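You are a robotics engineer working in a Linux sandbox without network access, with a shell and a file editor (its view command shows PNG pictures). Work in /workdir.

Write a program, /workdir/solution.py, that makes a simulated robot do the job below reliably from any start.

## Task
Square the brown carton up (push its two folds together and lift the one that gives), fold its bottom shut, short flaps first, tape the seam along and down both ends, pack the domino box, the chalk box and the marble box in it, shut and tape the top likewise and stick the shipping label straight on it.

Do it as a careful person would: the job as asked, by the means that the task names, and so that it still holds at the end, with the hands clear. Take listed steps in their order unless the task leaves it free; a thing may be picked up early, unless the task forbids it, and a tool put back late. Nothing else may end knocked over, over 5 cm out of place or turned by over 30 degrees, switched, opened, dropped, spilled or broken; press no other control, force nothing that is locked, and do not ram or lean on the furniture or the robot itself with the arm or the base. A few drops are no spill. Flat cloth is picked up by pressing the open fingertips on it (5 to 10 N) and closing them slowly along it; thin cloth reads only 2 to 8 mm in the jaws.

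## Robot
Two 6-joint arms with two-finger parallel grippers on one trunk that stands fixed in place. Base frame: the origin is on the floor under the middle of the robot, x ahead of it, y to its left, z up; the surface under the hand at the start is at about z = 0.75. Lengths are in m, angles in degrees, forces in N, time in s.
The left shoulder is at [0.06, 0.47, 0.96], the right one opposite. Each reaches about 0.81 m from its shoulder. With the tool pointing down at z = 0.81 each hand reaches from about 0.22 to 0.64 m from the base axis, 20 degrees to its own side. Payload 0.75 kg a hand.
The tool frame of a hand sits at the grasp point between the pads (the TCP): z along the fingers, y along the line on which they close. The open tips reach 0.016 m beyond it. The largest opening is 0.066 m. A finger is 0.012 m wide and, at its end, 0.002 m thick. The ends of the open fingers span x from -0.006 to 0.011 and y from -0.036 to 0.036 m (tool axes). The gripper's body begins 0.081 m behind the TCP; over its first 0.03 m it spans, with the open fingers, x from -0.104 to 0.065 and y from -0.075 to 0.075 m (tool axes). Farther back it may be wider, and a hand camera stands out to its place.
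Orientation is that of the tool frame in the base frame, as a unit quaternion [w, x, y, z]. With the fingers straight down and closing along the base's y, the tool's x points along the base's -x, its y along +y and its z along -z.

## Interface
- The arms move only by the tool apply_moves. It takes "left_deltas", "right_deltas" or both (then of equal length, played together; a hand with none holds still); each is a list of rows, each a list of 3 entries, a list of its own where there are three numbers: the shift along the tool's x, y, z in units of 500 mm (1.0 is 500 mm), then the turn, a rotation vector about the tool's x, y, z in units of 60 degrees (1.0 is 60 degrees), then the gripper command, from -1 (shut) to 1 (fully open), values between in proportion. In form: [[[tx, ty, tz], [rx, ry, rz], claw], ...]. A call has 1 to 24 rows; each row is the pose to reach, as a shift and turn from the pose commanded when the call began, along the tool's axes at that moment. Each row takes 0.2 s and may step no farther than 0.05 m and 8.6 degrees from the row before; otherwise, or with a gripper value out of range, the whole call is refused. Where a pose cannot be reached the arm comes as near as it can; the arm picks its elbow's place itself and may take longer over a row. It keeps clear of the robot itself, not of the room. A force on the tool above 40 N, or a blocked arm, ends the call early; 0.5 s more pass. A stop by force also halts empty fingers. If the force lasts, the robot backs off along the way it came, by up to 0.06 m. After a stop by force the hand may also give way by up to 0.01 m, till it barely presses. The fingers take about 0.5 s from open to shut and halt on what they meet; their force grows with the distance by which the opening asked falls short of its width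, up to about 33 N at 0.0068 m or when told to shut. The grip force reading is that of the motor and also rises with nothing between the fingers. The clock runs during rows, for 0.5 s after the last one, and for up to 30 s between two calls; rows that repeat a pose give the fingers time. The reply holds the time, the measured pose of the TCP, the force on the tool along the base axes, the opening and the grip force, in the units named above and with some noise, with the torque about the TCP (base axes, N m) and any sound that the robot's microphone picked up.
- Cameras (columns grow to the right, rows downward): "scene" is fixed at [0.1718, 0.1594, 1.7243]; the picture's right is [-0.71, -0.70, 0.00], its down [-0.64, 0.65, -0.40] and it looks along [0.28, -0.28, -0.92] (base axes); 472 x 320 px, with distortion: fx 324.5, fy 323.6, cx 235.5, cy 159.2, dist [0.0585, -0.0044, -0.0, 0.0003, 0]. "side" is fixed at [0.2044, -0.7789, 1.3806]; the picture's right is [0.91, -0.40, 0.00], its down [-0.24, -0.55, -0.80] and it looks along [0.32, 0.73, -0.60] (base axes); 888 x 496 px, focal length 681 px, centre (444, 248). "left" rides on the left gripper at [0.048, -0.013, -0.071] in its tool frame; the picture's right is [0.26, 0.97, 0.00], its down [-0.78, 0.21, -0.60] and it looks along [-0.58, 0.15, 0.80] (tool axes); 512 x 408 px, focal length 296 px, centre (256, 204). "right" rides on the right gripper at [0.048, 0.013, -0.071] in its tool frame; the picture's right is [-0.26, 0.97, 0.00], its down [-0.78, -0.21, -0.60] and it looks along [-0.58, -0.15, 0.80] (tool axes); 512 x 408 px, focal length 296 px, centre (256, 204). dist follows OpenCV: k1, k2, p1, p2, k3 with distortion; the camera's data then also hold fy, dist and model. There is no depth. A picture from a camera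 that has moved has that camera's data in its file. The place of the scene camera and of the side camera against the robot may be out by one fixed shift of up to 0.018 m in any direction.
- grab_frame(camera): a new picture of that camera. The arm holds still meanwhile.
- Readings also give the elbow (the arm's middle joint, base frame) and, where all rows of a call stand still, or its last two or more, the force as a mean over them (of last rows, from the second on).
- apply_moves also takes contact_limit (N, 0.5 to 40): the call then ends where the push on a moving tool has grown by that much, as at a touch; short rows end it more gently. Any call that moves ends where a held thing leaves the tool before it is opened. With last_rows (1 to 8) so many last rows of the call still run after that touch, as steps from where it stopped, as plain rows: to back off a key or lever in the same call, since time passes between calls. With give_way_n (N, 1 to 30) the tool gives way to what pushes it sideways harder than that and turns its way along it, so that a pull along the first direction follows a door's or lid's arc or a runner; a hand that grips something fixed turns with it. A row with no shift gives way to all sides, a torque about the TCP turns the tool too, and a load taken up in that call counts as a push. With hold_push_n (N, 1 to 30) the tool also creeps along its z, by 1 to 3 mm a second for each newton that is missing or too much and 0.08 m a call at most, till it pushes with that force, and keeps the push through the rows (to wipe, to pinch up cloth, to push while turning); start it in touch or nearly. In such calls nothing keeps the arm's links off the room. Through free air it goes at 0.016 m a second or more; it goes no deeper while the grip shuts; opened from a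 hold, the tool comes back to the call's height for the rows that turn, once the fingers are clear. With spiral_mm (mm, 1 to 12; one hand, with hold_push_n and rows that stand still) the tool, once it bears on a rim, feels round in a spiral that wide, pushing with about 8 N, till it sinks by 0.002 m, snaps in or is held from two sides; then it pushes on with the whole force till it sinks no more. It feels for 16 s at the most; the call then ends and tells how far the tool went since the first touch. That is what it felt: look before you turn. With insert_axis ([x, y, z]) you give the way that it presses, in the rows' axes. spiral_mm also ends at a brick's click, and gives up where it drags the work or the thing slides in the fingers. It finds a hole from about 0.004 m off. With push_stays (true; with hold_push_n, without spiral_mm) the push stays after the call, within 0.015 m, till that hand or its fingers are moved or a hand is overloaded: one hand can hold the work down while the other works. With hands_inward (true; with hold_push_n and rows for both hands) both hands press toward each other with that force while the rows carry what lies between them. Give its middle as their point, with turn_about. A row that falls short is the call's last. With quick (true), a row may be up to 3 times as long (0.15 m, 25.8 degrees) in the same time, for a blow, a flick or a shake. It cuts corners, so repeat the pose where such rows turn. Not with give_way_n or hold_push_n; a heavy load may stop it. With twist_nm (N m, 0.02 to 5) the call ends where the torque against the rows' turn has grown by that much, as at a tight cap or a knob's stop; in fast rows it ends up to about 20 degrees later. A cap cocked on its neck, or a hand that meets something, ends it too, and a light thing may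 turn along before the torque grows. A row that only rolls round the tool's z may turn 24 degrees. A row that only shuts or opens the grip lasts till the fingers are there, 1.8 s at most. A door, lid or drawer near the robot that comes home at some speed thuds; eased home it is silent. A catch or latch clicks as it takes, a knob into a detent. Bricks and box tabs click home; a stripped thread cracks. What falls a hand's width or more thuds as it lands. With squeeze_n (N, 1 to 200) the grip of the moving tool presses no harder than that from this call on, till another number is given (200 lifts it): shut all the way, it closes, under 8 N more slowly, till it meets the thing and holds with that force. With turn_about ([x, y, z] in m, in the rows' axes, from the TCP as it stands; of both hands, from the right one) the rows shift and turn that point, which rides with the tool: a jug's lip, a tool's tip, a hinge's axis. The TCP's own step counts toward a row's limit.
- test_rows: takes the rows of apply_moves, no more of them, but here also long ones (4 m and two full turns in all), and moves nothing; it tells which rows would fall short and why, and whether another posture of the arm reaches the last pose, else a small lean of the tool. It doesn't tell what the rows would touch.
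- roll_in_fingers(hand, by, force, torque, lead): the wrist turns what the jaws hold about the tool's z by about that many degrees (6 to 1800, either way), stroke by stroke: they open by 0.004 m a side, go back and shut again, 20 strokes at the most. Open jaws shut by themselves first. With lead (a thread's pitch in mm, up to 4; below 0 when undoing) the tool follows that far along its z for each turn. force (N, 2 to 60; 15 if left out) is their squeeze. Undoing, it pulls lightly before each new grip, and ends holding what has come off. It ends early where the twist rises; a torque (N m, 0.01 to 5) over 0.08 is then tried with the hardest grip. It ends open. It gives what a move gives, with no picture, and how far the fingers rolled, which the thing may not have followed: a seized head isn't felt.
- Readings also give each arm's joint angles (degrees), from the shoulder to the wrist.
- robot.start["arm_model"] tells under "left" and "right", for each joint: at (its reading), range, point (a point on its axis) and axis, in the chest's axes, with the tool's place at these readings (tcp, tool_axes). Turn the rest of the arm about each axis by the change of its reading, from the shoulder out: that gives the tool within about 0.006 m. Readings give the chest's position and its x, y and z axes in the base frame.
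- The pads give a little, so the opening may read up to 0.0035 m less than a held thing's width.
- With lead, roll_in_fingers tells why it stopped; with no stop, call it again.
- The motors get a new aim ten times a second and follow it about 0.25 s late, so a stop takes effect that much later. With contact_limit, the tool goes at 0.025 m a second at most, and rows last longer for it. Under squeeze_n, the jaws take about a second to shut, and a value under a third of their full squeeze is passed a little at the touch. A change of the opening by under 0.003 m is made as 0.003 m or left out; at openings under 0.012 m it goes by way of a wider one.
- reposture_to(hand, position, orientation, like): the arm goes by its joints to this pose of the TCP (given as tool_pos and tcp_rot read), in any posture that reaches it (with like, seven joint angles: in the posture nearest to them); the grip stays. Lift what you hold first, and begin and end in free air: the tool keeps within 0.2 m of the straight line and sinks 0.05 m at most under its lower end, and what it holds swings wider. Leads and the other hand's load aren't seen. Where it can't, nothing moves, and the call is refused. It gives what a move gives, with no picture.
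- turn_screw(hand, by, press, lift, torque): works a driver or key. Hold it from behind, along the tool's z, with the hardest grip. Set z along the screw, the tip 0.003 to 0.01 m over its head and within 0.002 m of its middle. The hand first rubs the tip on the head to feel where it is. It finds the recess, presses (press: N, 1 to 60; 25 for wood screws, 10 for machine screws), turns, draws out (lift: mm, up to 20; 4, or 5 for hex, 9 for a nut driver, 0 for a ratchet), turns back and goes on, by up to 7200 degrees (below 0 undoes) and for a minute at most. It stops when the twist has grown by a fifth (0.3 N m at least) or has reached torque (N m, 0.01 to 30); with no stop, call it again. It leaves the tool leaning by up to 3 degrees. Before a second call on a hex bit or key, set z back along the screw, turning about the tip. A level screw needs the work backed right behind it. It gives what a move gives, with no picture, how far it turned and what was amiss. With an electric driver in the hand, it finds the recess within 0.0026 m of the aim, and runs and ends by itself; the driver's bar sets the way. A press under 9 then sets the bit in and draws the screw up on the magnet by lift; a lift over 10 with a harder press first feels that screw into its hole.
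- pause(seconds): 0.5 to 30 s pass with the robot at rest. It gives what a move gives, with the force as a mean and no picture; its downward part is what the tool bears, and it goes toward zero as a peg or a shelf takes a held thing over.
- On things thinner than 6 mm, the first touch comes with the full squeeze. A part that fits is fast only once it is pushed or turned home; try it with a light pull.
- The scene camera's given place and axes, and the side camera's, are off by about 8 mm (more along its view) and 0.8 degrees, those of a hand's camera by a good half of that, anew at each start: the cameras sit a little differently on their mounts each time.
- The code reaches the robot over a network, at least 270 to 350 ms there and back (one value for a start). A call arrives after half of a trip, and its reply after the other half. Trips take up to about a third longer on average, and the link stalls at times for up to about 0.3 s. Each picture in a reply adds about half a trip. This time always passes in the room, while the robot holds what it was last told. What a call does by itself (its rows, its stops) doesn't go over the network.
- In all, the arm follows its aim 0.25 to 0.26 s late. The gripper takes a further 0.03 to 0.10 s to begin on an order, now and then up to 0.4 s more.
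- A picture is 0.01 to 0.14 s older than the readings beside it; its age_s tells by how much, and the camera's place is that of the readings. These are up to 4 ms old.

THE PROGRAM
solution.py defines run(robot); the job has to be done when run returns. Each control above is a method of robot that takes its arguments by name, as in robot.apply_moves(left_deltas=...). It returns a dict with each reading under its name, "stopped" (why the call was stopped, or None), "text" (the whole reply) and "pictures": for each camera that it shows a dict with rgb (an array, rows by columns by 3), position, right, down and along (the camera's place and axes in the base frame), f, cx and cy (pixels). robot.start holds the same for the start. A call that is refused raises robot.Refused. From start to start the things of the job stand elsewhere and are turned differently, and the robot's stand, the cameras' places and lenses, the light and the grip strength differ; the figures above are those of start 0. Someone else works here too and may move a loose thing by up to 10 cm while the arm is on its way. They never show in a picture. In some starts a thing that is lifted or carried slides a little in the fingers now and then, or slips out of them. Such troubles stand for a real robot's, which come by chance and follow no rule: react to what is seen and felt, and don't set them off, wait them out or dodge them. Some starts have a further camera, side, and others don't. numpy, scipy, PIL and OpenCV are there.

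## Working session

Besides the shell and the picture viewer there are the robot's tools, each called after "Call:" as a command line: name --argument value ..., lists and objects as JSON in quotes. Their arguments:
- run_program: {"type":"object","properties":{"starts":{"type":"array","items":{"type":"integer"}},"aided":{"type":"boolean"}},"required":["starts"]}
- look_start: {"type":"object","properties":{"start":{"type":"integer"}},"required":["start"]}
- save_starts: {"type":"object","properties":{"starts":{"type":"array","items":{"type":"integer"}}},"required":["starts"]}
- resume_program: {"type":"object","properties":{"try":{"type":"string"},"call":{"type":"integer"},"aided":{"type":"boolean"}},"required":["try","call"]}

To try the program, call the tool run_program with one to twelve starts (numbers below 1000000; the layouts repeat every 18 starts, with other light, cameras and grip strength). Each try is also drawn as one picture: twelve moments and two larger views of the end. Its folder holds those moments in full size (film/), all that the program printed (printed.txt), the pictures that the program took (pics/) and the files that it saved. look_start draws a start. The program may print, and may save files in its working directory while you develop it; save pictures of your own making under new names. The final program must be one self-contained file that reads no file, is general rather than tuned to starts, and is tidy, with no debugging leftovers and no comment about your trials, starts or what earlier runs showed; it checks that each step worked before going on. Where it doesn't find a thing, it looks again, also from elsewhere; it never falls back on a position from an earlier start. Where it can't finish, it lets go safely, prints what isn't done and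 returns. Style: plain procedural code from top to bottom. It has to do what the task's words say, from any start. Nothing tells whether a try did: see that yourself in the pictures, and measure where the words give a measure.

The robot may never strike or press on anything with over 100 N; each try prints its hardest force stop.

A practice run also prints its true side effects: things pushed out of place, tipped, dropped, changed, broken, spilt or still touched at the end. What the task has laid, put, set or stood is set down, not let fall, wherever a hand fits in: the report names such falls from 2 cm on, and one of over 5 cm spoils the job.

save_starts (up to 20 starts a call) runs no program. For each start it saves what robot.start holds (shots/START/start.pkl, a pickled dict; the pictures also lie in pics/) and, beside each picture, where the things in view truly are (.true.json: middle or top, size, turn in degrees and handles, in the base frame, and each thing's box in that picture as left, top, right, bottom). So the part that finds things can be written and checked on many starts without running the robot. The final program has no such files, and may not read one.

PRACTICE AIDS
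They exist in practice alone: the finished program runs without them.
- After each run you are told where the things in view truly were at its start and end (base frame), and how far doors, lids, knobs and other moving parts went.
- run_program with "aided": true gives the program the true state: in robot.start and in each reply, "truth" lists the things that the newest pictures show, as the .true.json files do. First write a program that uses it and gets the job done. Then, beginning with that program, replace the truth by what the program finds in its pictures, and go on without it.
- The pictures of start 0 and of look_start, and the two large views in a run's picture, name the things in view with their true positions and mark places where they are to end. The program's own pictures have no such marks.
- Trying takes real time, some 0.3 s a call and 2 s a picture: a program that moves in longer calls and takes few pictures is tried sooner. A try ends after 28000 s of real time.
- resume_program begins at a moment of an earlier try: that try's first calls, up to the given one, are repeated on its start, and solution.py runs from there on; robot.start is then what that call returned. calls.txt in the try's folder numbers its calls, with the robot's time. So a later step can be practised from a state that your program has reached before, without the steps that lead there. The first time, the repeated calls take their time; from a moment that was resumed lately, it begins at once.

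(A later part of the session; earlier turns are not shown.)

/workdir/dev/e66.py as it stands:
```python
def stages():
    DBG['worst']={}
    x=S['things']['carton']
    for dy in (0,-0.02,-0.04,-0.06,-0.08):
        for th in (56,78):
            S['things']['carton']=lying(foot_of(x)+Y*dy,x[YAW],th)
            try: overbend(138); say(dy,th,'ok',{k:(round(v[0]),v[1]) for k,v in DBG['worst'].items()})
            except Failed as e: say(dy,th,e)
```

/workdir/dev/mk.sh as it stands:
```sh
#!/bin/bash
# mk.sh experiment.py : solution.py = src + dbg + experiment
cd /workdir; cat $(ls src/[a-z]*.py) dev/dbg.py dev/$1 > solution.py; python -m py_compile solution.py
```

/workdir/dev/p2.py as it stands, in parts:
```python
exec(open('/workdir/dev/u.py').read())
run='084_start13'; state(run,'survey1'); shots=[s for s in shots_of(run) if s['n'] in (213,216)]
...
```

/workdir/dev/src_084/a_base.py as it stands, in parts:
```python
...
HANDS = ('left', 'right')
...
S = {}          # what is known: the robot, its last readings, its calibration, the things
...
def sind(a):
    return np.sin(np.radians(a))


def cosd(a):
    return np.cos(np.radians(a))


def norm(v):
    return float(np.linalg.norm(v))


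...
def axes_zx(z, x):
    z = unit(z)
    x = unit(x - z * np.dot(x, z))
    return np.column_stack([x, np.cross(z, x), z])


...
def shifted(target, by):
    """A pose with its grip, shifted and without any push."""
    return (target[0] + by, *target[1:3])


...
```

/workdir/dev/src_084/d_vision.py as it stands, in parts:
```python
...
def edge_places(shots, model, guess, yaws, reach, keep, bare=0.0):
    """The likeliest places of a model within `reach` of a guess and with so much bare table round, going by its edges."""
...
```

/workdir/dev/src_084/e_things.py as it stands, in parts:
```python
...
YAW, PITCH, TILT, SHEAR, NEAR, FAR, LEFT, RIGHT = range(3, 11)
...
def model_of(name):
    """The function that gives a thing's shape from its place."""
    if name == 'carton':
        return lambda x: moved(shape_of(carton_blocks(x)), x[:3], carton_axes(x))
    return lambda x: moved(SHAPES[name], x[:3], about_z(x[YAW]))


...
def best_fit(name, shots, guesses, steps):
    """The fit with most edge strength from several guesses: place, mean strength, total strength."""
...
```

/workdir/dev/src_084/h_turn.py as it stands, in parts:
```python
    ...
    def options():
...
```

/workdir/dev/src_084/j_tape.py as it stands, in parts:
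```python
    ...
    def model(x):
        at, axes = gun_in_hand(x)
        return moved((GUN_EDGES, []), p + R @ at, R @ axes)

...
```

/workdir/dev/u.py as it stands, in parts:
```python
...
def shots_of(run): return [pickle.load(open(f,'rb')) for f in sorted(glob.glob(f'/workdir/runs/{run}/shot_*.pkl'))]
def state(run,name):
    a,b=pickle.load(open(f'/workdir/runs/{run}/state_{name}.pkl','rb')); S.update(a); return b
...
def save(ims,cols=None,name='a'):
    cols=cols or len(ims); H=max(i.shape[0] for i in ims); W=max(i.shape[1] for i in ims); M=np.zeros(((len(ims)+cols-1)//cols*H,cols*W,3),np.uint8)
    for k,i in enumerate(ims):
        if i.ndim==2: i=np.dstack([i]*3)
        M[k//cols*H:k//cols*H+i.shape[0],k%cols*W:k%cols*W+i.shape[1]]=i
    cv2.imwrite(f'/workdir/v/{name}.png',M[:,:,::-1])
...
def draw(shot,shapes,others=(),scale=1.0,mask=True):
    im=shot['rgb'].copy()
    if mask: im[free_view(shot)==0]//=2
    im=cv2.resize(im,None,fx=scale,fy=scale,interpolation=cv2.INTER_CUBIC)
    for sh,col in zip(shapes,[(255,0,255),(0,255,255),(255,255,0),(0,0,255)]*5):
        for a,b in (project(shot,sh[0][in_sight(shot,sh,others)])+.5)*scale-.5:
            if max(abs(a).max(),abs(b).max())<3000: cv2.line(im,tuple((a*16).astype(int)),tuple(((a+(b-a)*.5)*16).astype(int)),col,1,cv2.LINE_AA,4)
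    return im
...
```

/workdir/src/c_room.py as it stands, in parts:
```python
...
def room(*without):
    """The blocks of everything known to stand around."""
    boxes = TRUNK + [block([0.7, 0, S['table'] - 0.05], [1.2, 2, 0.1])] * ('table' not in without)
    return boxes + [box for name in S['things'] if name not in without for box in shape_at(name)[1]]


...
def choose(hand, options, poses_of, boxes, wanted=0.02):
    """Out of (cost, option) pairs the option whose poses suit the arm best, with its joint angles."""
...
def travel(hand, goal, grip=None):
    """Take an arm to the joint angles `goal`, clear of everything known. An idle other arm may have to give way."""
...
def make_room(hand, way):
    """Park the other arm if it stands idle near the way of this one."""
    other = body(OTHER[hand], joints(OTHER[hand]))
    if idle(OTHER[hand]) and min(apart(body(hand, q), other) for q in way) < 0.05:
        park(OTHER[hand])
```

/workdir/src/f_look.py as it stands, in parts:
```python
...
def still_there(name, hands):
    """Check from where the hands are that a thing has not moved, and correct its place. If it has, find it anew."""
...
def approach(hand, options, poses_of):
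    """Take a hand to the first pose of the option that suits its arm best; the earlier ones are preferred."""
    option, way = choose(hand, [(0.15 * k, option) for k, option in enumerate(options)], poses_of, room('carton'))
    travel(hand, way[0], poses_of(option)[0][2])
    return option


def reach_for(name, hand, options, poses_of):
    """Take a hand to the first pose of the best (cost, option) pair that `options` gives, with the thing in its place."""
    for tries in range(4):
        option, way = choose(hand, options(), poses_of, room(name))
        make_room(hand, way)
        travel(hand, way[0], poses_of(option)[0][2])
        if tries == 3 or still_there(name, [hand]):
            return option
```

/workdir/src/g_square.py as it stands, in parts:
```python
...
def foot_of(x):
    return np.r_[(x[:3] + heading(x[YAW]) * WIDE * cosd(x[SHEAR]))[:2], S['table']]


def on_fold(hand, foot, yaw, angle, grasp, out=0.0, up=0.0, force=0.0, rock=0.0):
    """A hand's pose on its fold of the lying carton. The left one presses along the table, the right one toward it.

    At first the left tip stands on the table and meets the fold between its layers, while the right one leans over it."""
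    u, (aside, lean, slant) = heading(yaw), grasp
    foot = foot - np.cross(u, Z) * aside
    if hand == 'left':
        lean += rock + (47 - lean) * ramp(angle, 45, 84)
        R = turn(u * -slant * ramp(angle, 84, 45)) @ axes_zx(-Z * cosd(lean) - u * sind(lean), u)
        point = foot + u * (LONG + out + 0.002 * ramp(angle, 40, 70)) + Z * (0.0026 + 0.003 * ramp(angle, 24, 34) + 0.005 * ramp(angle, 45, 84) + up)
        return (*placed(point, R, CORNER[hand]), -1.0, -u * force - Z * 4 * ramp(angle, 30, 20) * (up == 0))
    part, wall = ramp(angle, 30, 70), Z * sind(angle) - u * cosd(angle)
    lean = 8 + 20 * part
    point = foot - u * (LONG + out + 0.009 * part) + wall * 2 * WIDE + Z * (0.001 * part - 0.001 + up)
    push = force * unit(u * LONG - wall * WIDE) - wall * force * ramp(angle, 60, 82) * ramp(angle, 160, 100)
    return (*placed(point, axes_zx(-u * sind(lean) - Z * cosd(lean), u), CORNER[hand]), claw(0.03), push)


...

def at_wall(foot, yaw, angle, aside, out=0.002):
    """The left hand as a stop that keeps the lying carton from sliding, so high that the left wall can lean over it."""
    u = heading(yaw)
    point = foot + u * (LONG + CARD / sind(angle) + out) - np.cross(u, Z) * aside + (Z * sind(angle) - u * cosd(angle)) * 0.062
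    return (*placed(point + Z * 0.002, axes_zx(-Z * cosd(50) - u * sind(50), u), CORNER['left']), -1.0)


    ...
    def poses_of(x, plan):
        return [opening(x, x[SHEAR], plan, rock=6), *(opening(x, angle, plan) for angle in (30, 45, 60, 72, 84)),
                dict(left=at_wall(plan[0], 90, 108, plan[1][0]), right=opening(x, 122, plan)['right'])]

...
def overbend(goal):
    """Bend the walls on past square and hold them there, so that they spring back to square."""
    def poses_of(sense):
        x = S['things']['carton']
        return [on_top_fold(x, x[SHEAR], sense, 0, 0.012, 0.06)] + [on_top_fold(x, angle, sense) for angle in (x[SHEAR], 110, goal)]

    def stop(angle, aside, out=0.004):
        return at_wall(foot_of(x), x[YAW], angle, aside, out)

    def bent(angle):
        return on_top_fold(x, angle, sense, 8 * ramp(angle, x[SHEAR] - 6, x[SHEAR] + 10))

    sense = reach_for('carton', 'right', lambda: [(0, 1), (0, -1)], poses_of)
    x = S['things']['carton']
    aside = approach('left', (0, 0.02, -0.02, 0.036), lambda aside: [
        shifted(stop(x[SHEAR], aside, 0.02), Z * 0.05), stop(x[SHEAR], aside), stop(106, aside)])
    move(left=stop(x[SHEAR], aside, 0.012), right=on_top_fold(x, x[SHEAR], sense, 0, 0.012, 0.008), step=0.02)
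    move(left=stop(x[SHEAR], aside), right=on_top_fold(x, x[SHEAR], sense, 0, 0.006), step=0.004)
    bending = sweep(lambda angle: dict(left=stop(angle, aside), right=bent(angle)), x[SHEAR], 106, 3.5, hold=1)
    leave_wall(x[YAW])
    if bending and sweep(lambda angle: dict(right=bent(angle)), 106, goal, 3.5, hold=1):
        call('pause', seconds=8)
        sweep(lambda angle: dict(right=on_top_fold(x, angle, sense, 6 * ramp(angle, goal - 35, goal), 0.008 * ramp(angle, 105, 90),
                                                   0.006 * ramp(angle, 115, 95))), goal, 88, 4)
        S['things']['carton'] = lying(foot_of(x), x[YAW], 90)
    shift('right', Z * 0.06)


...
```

```bash
cd /workdir && python - <<'E'
p='src/g_square.py'; s=open(p).read()
s=s.replace("def at_wall(foot, yaw, angle, aside, out=0.002):","def at_wall(foot, yaw, angle, aside, lean=50, out=0.002):").replace("axes_zx(-Z * cosd(50) - u * sind(50), u)","axes_zx(-Z * cosd(lean) - u * sind(lean), u)")
s=s.replace("""    def stop(angle, aside, out=0.004):
        return at_wall(foot_of(x), x[YAW], angle, aside, out)
""","""    def stop(angle, stance, out=0.004):
        return at_wall(foot_of(x), x[YAW], angle, *stance, out)
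""")
s=s.replace("""    aside = approach('left', (0, 0.02, -0.02, 0.036), lambda aside: [
        shifted(stop(x[SHEAR], aside, 0.02), Z * 0.05), stop(x[SHEAR], aside), stop(106, aside)])
""","""    stance = approach('left', [(aside, lean) for lean in (50, 60, 70) for aside in (0, -0.02, 0.02, 0.036)], lambda stance: [
        shifted(stop(x[SHEAR], stance, 0.02), Z * 0.05), stop(x[SHEAR], stance), stop(106, stance)])
""").replace("stop(x[SHEAR], aside, 0.012)","stop(x[SHEAR], stance, 0.012)").replace("left=stop(x[SHEAR], aside),","left=stop(x[SHEAR], stance),").replace("left=stop(angle, aside)","left=stop(angle, stance)")
open(p,'w').write(s)
E
python dev/dry.py e66.py 086_start5:failed | cut -c1-200; cat src/j_tape.py src/k_pack.py src/l_label.py
```

```text
086_start5
0 56 ok {'lim': (7, 'overbend:205')}
0 78 ok {'lim': (7, 'overbend:205')}
-0.02 56 ok {'lim': (4, 'overbend:205')}
-0.02 78 ok {'lim': (4, 'overbend:205')}
-0.04 56 the left arm has no room or no reach
-0.04 78 ok {'lim': (4, 'overbend:205')}
-0.06 56 the left arm has no room or no reach
-0.06 78 the left arm has no room or no reach
-0.08 56 the left arm has no room or no reach
-0.08 78 the left arm has no room or no reach
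    ok, robot time 113 cpu 1


# ---------------------------------------------------------------- taping

GRIP = np.array([-0.083, -0.0255, 0.023])       # where the lying gun is gripped
NOSE = np.array([0.104, -0.067, 0])             # the corner on which it is tipped up
GUN_MIDDLE = np.array([-0.01, -0.017, 0.029])
GUN_WAY = [np.array(q, float) for q in ((-10, -12, 122, 90, 55, 130), (0, -12, 102, 0, 16, 0), (0, -12, 102, 0, -16, 0),
                                        (0, -12, 105, -85, -40, 88))]       # turns the wrist over while the gun hangs
GUN_LEAN = 7        # the hand leans on the handle so that its camera sees the handle's end
GUN_EDGES = np.concatenate([        # what that camera sees of the held gun: the roll, the handle and its foot
    ring_edges((0.0017, 0.0029, 0.052), 0.0554, 14, 165, 240), ring_edges((0.0017, 0.0029, 0.052), 0.039, 8, 165, 230),
    ring_edges((0.0017, 0.0029, 0.048), 0.0382, 7, 165, 225),
    line_edges((-0.075, -0.0141, 0.04), (-0.188, -0.0141, 0.04), piece=0.009),
    line_edges((-0.1, -0.0352, 0.03), (-0.175, -0.0352, 0.03), piece=0.011),
    line_edges((-0.1906, -0.0175, 0.0415), (-0.1906, -0.0335, 0.0415), piece=0.004),
    line_edges((-0.0568, -0.0135, 0.012), (-0.0568, -0.0355, 0.012), piece=0.005)])
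END, TOP = LONG + CARD + 0.012, HIGH + 0.014       # the roller's middle on an end wall and on the top


def gun_axes(tilt, t):
    """The axes of the upright gun whose nose points down and by `tilt` toward t, the way that it tapes."""
    return axes_zx(np.cross(Z, t), t * sind(tilt) - Z * cosd(tilt))


def gun_in_hand(x):
    """The gun's place in the right hand when its handle is shifted by x[:3] and turned by x[3:] in the jaws."""
    R = turn(x[3:]) @ np.diag([1.0, -1, -1])
    return x[:3] - R @ GRIP, R


def hold_gun(x):
    """Note how the gun sits in the right hand."""
    p, R = gun_in_hand(x)
    S['right'].update(held=(p, R), point=p + R @ ROLLER, load=p + SHAPES['gun'][0][::3, 0] @ R.T)


def see_gun(aside=0.0):
    """See how the hanging gun has slid and swung in the jaws. The roller is then led `aside` to the left of its line."""
    def model(x):
        at, axes = gun_in_hand(x)
        return moved((GUN_EDGES, []), p + R @ at, R @ axes)

    check(gap('right') > 0.015, 'the gun has slipped out of the hand')
    shot = dict(still_picture('right'), masks=[])
    p, R = shot['tool']
    fits = [refine([shot], model, (slide, -0.0005, deep, -1.5, GUN_LEAN - swung, 0), (0.0004, 0.0001, 0.0003, 0.2, 0.3, 0.15),
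                   blurs=(4, 2.5, 1.6, 1)) for slide, deep, swung in product((-0.001, 0.004, 0.01, 0.017), (-0.002, 0.001), (0, 3, 6))]
    x = max(fits, key=lambda fit: fit[2])[0]
    hold_gun(np.array([x[0], 0, x[2] + 0.004 - aside, 0, x[4], 0]))


def with_gun(spot, point, axes):
    """The right hand's pose that brings a spot of the gun to a point."""
    p, R = S['right']['held']
    return (*placed(point, axes @ R.T, p + R @ spot), -1.0)


def tipping(x, roll, swing):
    """The right hand's poses from the gun lying at x to the gun in the air. It is too heavy to be lifted level."""
    flat, t = about_z(x[YAW]), heading(x[YAW] + 180 - swing)
    first, last, nose = flat @ turn(X * roll), gun_axes(-62, t), x[:3] + flat @ NOSE
    poses = [with_gun(GRIP, x[:3] + flat @ GRIP, first)]
    for _, axes in between((nose, first), (nose, last), 16):
        poses.append(with_gun(NOSE, nose + Z * 0.01 * np.sqrt(1 - axes[2, 2] ** 2), axes))
    return poses + between(poses[-1], with_gun(NOSE, nose + Z * 0.15, gun_axes(-72, t)), 6)


def take_gun():
    """Pick the gun up and bring it over the table's far side. Gives where it lay and how it was taken."""
    def poses_of(option):
        poses = tipping(S['things']['gun'], *option)
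        return [backed(poses[0], 0.1, 0.05)] + poses[::2]

    gripped = np.r_[np.zeros(4), GUN_LEAN, 0]
    options = [(abs(roll) / 20 + abs(swing - 30) / 60, (roll, swing)) for roll in (0, 6, 11) for swing in (0, 15, 30, 45)]
    for _ in range(4):
        S['right']['held'] = gun_in_hand(gripped)
        option = reach_for('gun', 'right', lambda: options, poses_of)
        move(right=poses_of(option)[0])
        x = S['things'].pop('gun')
        poses = tipping(x, *option)
        move(right=(*poses[0][:2], claw(0.05)), step=0.02, hold=1)
        set_grip('right', -1, hold=4, squeeze_n=200)
        hold_gun(gripped)
        if 0.015 < gap('right') < 0.028 and carry('right', poses[1:17]):
            S['right']['weight'] = Z * 4.5, S['right']['held'][1] @ (GUN_MIDDLE - GRIP)
            if carry('right', poses[17:]):
                swing_joints('right', GUN_WAY)
                return x, option
        empty('right')
        set_grip('right', claw(0.05))
        move(right=backed(aim('right'), 0.08, 0.05))
        S['things']['gun'] = x
        find('gun')
    raise Failed('the gun cannot be picked up')


def put_gun_back(x, option):
    swing_joints('right', GUN_WAY[::-1])
    poses = tipping(x, *option)[::-1]
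    swing_joints('right', [inverse('right', *poses[0][:2], near=GUN_WAY[0])])
    follow(right=poses[1:7])
    empty('right')
    follow(right=poses[7:], hold=1)
    set_grip('right', claw(0.05), hold=3)
    S['things']['gun'] = x
    move(right=backed(poses[-1], 0.1, 0.05))


def rolling(near, up, tilt, push=0 * Z):
    """The right hand's pose with the gun's roller at this place from the carton's middle."""
    middle, t, _ = seam()
    return (*with_gun(ROLLER, middle + t * near + Z * up, gun_axes(tilt, t)), push)


def start_tape():
    """Press the roller on the far end and roll it up. The tape takes only over the seam's line; False if it is not heard to."""
    t = seam()[1]
    swing_joints('right', [inverse('right', *rolling(-END - 0.025, 0.13, 10)[:2], near=GUN_WAY[-1])])
    for aside in (0, -0.008, 0.008):
        see_gun(aside)
        move(right=rolling(-END - 0.014, -0.005, 14), step=0.02, hold=1)
        S['heard'] = ''
        move(right=rolling(-END, -0.005, 14, t * 8), step=0.003, hold=2)
        move(right=rolling(-END, TOP - 0.012, 14, t * 8), step=0.006)
        S['heard'] = S['heard'].rpartition('snap')[2]
        if 'rip' in S['heard']:
            return True
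        move(right=rolling(-END - 0.02, TOP, 14), step=0.006)
    return False


def cut_tape():
    """Roll down the near end and tip the gun till its blade cuts."""
    t = seam()[1]
    move(right=rolling(END + 0.008, TOP - 0.004, -54), step=0.004)
    move(right=rolling(END + 0.006, TOP - 0.026, -54), step=0.004)
    move(right=rolling(END, TOP - 0.026, -54, -t * 10), step=0.003)
    move(right=rolling(END, -0.008, -54, -t * 10), step=0.006, hold=1)
    S['heard'] = S['heard'].rpartition('rip')[2]
    for tilt in (-48, -42, -36, -30, -24):
        if 'snap' not in S['heard']:
            move(right=rolling(END, -0.008, tilt, -t * 9), step=0.006, hold=1)
    move(right=rolling(END + 0.03, 0, -30), step=0.006, hold=1)
    move(right=rolling(END + 0.01, 0.12, -25))


def lay_tape():
    """Roll the tape up the far end, along the seam and down the near end. The left hand lets go once the tape holds."""
    _, t, w = seam()
    if start_tape():
        for target in (rolling(-END + 0.004, TOP + 0.006, 14, t * 6), rolling(-END + 0.034, TOP + 0.003, 12),
                       rolling(-END + 0.034, TOP, 8, -Z * 7)):
            move(right=target, step=0.004)
        move(right=rolling(-0.025, TOP, -20, -Z * 8), step=0.008)
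    if 'rip' not in S['heard'] or 'snap' in S['heard']:
        return shift('right', Z * 0.1)
    lift_off('left', Z * 0.05 + w * 0.06 + t * 0.02)
    press('left', [pressing(0, 0.06, R) for R in from_left((9, 20, 32, -5), (49, 57))])
    move(right=rolling(0.06, TOP, -45, -Z * 9), step=0.008)
    move(right=rolling(END - 0.012, TOP, -56, -Z * 8), step=0.008, hold=1)
    cut_tape()
    lift_off('left', Z * 0.1 + w * 0.1)
    park('left')


def tape_shown(shots, points, normal):
    """How much deeper the colour is at points of the seam's line, on both its sides, than on the card beside them."""
    spots = points[:, None, None] + np.outer((-0.052, -0.044, -0.007, 0.007, 0.044, 0.052), seam()[2])[:, None]
    best = np.full(len(points), -np.inf)
    for shot in shots:
        level, pixels = np.log(cv2.blur(shot['rgb'], (3, 3)).astype(np.float32) + 10), project(shot, spots[:, :, 0])
        depth = sample(level[..., 0] - level[..., 2], pixels)[..., 0]
        seen = sample(free_view(shot), pixels).min((1, 2)) * (unit(shot['p'] - points.mean(0)) @ normal > 0.25)
        best = np.maximum(best, np.where(seen > 0, depth[:, 2:4].min(1) - np.median(depth[:, [0, 1, 4, 5]], 1), -np.inf))
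    return best


def taped():
    """Whether the tape lies on all of the seam and down both ends."""
    shots = see_carton()
    middle, t, w = seam()
    shown = []
    for hand, out in (('left', t), ('right', -t)):
        points = middle + out * (LONG + CARD) + np.outer((0.022, 0.03, 0.038), Z)
        shots.append(look(hand, np.vstack([points - w * 0.06, points + w * 0.06]), 0.25, 50, out))
        shown.append(tape_shown(shots, points, out))
    shown.append(tape_shown(shots, middle + Z * (HIGH + 0.002) + np.outer(np.linspace(-0.1, 0.1, 21), t), Z))
    return (np.concatenate(shown) > 0.12).all()


def close_end():
    """Fold the carton's upper end shut and tape it."""
    fold_short_flaps()
    fold_long_flaps()
    for _ in range(4):
        if not S['left']['push'].any():
            hold_seam()
        see_carton(['right'])
        taken = take_gun()
        try:
            lay_tape()
        finally:
            put_gun_back(*taken)
        if not S['left']['push'].any() and taped():
            return
    raise Failed('the tape does not lie along all of the seam')


# ---------------------------------------------------------------- packing

STOWED = {          # how far toward the carton's near end each box goes, on to which height, and how the hand may lean
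    'domino box': (0.032, 0.007, (0, 8)), 'chalk box': (0.035, 0.041, (0, 8)), 'marble box': (-0.0735, 0.007, (22, 27, 32))}


def pack_spot():
    """The carton's place for packing: far to the right, which leaves table that both hands reach."""
    x = upright(True)
    side = x[:3] + np.outer((-0.06, 0, 0.06), X) - Y * (WIDE + 0.01)
    x[1] -= max([far for far in np.arange(0, 0.101, 0.01) if bare_round(side - Y * far).min() > 0.012] or [0])
    x[YAW] = 0
    return x


def flare_flaps():
    """Bend both long flaps outward at once, so that a hand gets down between them."""
    def flaring(hand, angle, option):
        k = LEFT if hand == 'left' else RIGHT
        return on_edge(k, angle, 0.055, *option, (outward(k) * 2 - Z * 4) * ramp(angle, 5, -22))

    chosen = {hand: approach(hand, list(product((20, 35, 5), (48, 56, 64))), lambda option: [
        shifted(flaring(hand, 8, option), Z * 0.045), flaring(hand, 0, option), flaring(hand, -62, option)]) for hand in HANDS}

    def poses_at(angle, up=0.0):
        return {hand: shifted(flaring(hand, angle, chosen[hand]), Z * up) if up else flaring(hand, angle, chosen[hand]) for hand in HANDS}

    move(**poses_at(8, 0.005), step=0.012)
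    sweep(poses_at, 5, -62, 4, hold=1)
    sweep(lambda angle: poses_at(angle, 0.002), -62, -25, 6)
    move(**poses_at(-25, 0.05))


def grasps(name, leans):
    """Ways to hold a box by its sides: the tool's pose in the box's axes, which may be turned to look alike."""
    return [(*placed(Z * (ITEMS[name][2] - 0.014), axes_zx(X * sind(lean) - Z * cosd(lean), X * sense), (0.002, 0, TIP)), more)
            for lean, sense, more in product(leans, (-1, 1), range(0, 360, TOPS[name][4]))]


def holding(place, grasp, grip=-1.0, up=0.0):
    """A hand's pose on a box at this place."""
    return place[:3] + about_z(place[YAW]) @ grasp[0] + Z * up, about_z(place[YAW]) @ grasp[1], grip


def box_poses(name, x, grasp, way):
    """A hand's poses from over a box at x down to it, and with it through the places of a way."""
    x, grip = x + [0, 0, 0, grasp[2]], claw(ITEMS[name][1])
    lifted, over = holding(x, grasp, grip, way[0][2] - x[2]), holding(way[0], grasp, grip)
    return [holding(x, grasp, 1.0, 0.07), holding(x, grasp, 1.0), lifted, *between(lifted, over, 3)] + [
        holding(place, grasp, grip) for place in way[1:]]


def stowing(name):
    """The places of a box on its way down into the carton."""
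    (near, floor, _), (middle, t, _) = STOWED[name], seam()
    return [np.r_[(middle + t * near * part)[:2], middle[2] - HIGH - 0.002 + up, yaw_of(-t)]
            for part, up in ((0.6, 0.195), (0.6, 0.08), (1, 0.07), (1, floor - 0.001))]


def stowing_cost(name, x):
    """What speaks against the right hand packing a box that lies at x."""
    boxes = room(name)
    return min(rate('right', box_poses(name, x, grasp, stowing(name))[:4], boxes)[0] for grasp in grasps(name, STOWED[name][2][:1]))


def pick_box(hand, name, leans, ways):
    """Grip a box and take it to the beginning of the best of some (cost, way) pairs. Gives grasp and way if it is held."""
    def poses_of(option):
        return box_poses(name, S['things'][name], *option)

    options = [(cost, (grasp, way)) for cost, way in ways for grasp in grasps(name, leans)]
    option = reach_for(name, hand, lambda: options, poses_of)
    above, at, lifted, *_ = poses_of(option)
    move(**{hand: shifted(at, Z * 0.03)})
    move(**{hand: at}, step=0.01, hold=1)
    if pose(hand)[0][2] < at[0][2] + 0.006:
        set_grip(hand, -1, hold=6, squeeze_n=12)
    if not -0.005 < gap(hand) - ITEMS[name][1] < 0.004:
        set_grip(hand, 1.0)
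        move(**{hand: above})
        return None
    over = holding(option[1][0], option[0])
    poses = between(aim(hand), (*lifted[:2], -1.0), rows_needed(at, lifted, 0.02))
    if carry(hand, poses + between(poses[-1], over, rows_needed(lifted, over, 0.025))):
        S['things'][name] = option[1][0]
        S[hand]['load'] = (points_of(name) - over[0]) @ over[1]
        return option
    find(name)
    return None


def set_box(hand, name, grasp, way):
    """Lower a held box along a way, let go of it and come back."""
    move(**{hand: holding(way[0], grasp)}, step=0.02)
    for place in way[1:]:
        move(**{hand: holding(place, grasp)}, step=0.008 + 0.1 * (place[2] - way[-1][2]), hold=1)
    set_grip(hand, claw(ITEMS[name][1] + 0.011), hold=3)
    empty(hand)
    S['things'][name] = way[-1]
    for place in way[-2::-1]:
        move(**{hand: holding(place, grasp, claw(ITEMS[name][1] + 0.011))}, step=0.02)


def hand_over(name):
    """Set a box down with the left hand on bare table where the right one can take it."""
    boxes, ways = room(name, 'table'), []
    for x, y, yaw in product(np.arange(0.24, 0.43, 0.03), np.arange(-0.1, 0.09, 0.02), range(-90, 90, 30)):
        place = np.array([x, y, S['table'] - 0.001, yaw])
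        points = model_of(name)(place)[0][:, 0]
        if bare_round(points).min() > 0.01 and clearance((points, 0), boxes) > 0.025:
            ways.append((stowing_cost(name, place), [place + [0, 0, 0.075, 0], place]))
    option = pick_box('left', name, (0, 14), sorted(ways, key=lambda pair: pair[0])[:40])
    if option:
        set_box('left', name, *option)


def stow(name):
    """Set a box into the carton with the right hand, and see where it has come to lie."""
    option = pick_box('right', name, STOWED[name][2], [(0, stowing(name))])
    if option:
        before = S['things']['carton']
        see_carton(['left'])
        if norm(S['things']['carton'][:2] - before[:2]) < 0.008:
            S['things']['carton'] = before
        set_box('right', name, option[0], stowing(name))
        still_there('carton', ['right'])
        still_there(name, ['right'])


def in_carton(name):
    middle, t, w = seam()
    off = S['things'][name][:3] - middle
    return abs(off @ t) < LONG and abs(off @ w) < WIDE and off[2] < 0


def pack():
    flare_flaps()
    note_flaps(left=-28, right=-28)
    see_carton(flaps=(LEFT, RIGHT))
    for name in ITEMS:
        for _ in range(6):
            if in_carton(name):
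                break
            if stowing_cost(name, S['things'][name]) < 3:
                stow(name)
            else:
                hand_over(name)
        check(in_carton(name), f'the {name} is not in the carton')
    for name in ITEMS:
        del S['things'][name]


# ---------------------------------------------------------------- the label

HELD = 0.014        # how much of the label's end is between the fingers
LABEL_LEFT = 0.031      # how far to the left of the seam the label's middle goes


def on_label(point, way, pitch, sense, grip=-1.0):
    """The left hand with one finger over the other and its tips at a point. It points along a way and down by `pitch`."""
    return (*placed(point, axes_zy(way * cosd(pitch) - Z * sind(pitch), Z * sense), (0.002, 0, TIP)), grip)


def peeling(option):
    """The left hand's poses on to the label's free end, and away with it."""
    x = S['things']['label']
    way = heading(x[YAW])
    end = x[:3] + Z * LABEL[2] - way * (LABEL[0] - HELD)
    return [on_label(end + way * on + Z * up, way, *option, claw(width)) for on, up, width in (
        (-0.035, 0.04, 0.035), (-0.027, 0.002, 0.035), (0, -0.003, 0.035), (-0.02, 0.035, 0), (-0.03, 0.08, 0), (-0.02, 0.12, 0))]


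def laying(up, sense, slid=(0, 0, 0), back=0.0, grip=-1.0):
    """The left hand's pose with the label's held end this high over the carton and its free end at its place."""
    middle, t, w = seam()
    near = np.sqrt((2 * LABEL[0] - HELD) ** 2 - min(up, 0.045) ** 2) - LABEL[0] + back + slid[0]
    point = middle + t * near + w * (LABEL_LEFT - slid[1]) + Z * (HIGH + 0.002 + up)
    return on_label(point, about_z(-slid[2]) @ -t, np.interp(up, (0.012, 0.045), (26, 12)), sense, grip)


def dabbing(near):
    """Poses of the right hand with its open tips on the label."""
    w = seam()[2]
    return [(*pressing(near, LABEL_LEFT, axes_zy(leaning(lean, 0), w * sense), 0.05)[:3], -Z * 7)
            for lean in (-12, 0, -24) for sense in (1, -1)]


def see_label(shot, tip, yaw, droop):
    """How far the label that reaches from a point toward a heading has slid along and across, and swung. None if it is not there."""
    def model(x):
        way, side = heading(yaw + x[2]), heading(yaw + x[2] + 90)
        spine = np.cumsum([0 * Z] + [(way * cosd(a) - Z * sind(a)) * LABEL[0] / 4 for a in np.linspace(x[3], x[4], 8)], 0)
        spine = tip + unit(spine[1]) * (x[0] - HELD) + side * x[1] + spine
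        return line_edges(*(spine + side * LABEL[1]), *(spine - side * LABEL[1])[::-1], spine[0] + side * LABEL[1]), []

    shot = dict(shot, free=free_view(dict(shot, masks=shot['masks'][:2])))
    fits = [refine([shot], model, (0, across, swung, 13 * droop, 35 * droop), (0.001, 0.001, 0.7, droop, 2 * droop), blurs=(4, 2.5, 1.6, 1))
            for across, swung in product((0, -0.012, 0.012), (0, -12, 12, -25, 25))]
    x, strength, _ = max(fits, key=lambda fit: fit[2])
    rim = model(x)[0].mean(1)
    white = sample(coloured(shot, None), project(shot, 0.8 * rim + 0.2 * rim.mean(0))).mean()
    return x[:3] if strength > 1.5 and white > 0.4 else None


def take_label():
    """Peel the label off its feeder and hold it over the carton. Gives which finger is uppermost and how the label sits."""
    def hovering(sense):
        return [laying(up, sense) for up in (0.1, 0.045, 0.012)]

    def options():
        costs = {sense: rate('left', hovering(sense), room('carton'))[0] for sense in (1, -1)}
        return [(abs(pitch - 22) / 20 + costs[sense], (pitch, sense)) for pitch, sense in product((22, 30, 38, 45), costs)]

    option = reach_for('label', 'left', options, peeling)
    poses = peeling(option)
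    move(left=poses[1], hold=1)
    move(left=poses[2], step=0.008, hold=1)
    set_grip('left', -1, hold=4, squeeze_n=200)
    for target, step in zip(poses[3:], (0.005, 0.008, 0.02)):
        move(left=target, step=step)
    for tries in range(3):
        S['left']['load'] = outline([-0.038, -0.04, 0], [0.038, 0.04, 0.115])
        approach('left', [option[1]], hovering)
        S['left']['load'] = np.array([Z * TIP])
        middle, t, w = seam()
        shot = look('right', middle + Z * 0.12 + w * LABEL_LEFT + np.outer((-0.06, 0, 0.06), t), 0.3, 45, -w)
        if tries == 2 or still_there('carton', ['right']):
            p, R = pose('left')
            return option[1], see_label(shot, p + R @ (0.002, 0, TIP), yaw_of(R[:, 2]), 1)


def lay_label(sense, slid):
    """Lay the label's free end on the carton, pin it there, let go of the other end and press it all down."""
    for up in (0.07, 0.045, 0.03, 0.02):
        move(left=laying(up, sense, slid), step=0.005, hold=1)
    press('right', dabbing(-0.04))
    move(left=laying(0.02, sense, slid, 0, claw(0.014)), hold=3)
    move(left=laying(0.018, sense, slid, 0.03, claw(0.014)), step=0.004, hold=1)
    move(left=laying(0.06, sense, slid, 0.06, claw(0.014)))
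    empty('left')
    park('left')
    for near in (-0.015, 0.015, 0.04):
        target = pressing(near, LABEL_LEFT, aim('right')[1], 0.05)
        move(right=shifted(aim('right'), Z * 0.025), step=0.01)
        move(right=shifted(target, Z * 0.025))
        set_on('right', (*target[:3], -Z * 7))
    lift_off('right')


def stick_label():
    for _ in range(4):
        sense, slid = take_label()
        if slid is not None:
            break
        empty('left')
        find('label')
    check(slid is not None, 'the label does not come off its feeder')
    lay_label(sense, slid)
    see_carton()
    middle, t, w = seam()
    place = middle + Z * (HIGH + 0.002) + w * LABEL_LEFT
    shot = look('right', place + np.outer((-0.06, 0, 0.06), t), 0.26, 10)
    slid = see_label(shot, place + t * (LABEL[0] - HELD), yaw_of(-t), 0)
    check(slid is not None and abs(slid[2]) < 6, 'the label does not lie straight on the carton')
```

```bash
cd /workdir && cat > dev/p3.py <<'E'
exec(open('/workdir/dev/u.py').read())
ims=[]
for run,lo,hi in (('086_start0',255,262),('086_start1',226,234)):
    state(run,'close_end1')
    for s in shots_of(run):
        if lo<=s['n']<=hi and s['hand']=='right':
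            S['things']=dict(s['things']); x=S['things']['carton']; model=model_of('carton'); steps=np.r_[0.001,0.001,0,0.4,np.zeros(len(x)-4)]
            f,st,tot=best_fit('carton',[s],[x],steps); rv=best_fit('carton',[s],edge_places([s],model,x,x[YAW]+np.arange(-12,13,6),0.1,3),steps)
            print(run,s['n'],np.round(x[:7],3),np.round(f[:4]-x[:4],3),round(st,2),round(tot),np.round(rv[0][:4]-x[:4],3),round(rv[1],2),round(rv[2]))
            ims.append(draw(s,[model(x),model(rv[0])]))
save(ims,2)
E
python dev/p3.py
```

```text
086_start0 259 [  0.443  -0.129   0.868  -3.414 -90.      0.     85.624] [-0.001 -0.006  0.    10.581] 1.91 139 [  0.068   0.054   0.    -14.343] 1.64 202
086_start1 230 [  0.444  -0.131   0.864  -5.229 -90.      0.     83.48 ] [ 0.025  0.03   0.    -3.63 ] 1.29 112 [0.093 0.093 0.    3.558] 1.21 170
```

View /workdir/v/a.png

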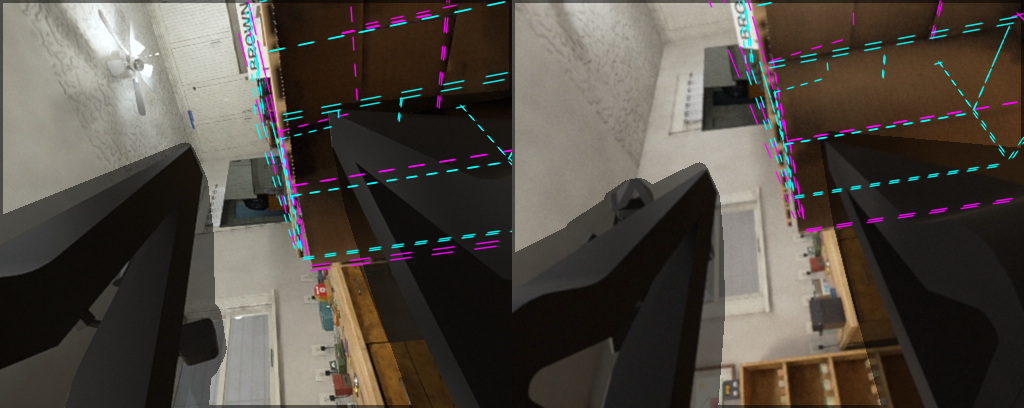

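```bash
cd /workdir && python - <<'E'
p='src/f_look.py'; s=open(p).read()
a=s.index('def reach_for')
s=s[:a]+'''def reach_for(name, hand, options, poses_of):
    """Take a hand to the first pose of the best (cost, option) pair that `options` gives, with the thing in its place."""
    doubt = True
    for tries in range(4):
        before = S['things'][name]
        option, way = choose(hand, options(), poses_of, room(name))
        make_room(hand, way)
        travel(hand, way[0], poses_of(option)[0][2])
        if not doubt or tries == 3 or still_there(name, HANDS if name == 'carton' else [hand]):
            return option
        doubt = norm(S['things'][name][:2] - before[:2]) > 0.006
'''
open(p,'w').write(s)
E
bash dev/mk.sh e56.py
```

```text
(no output)
```

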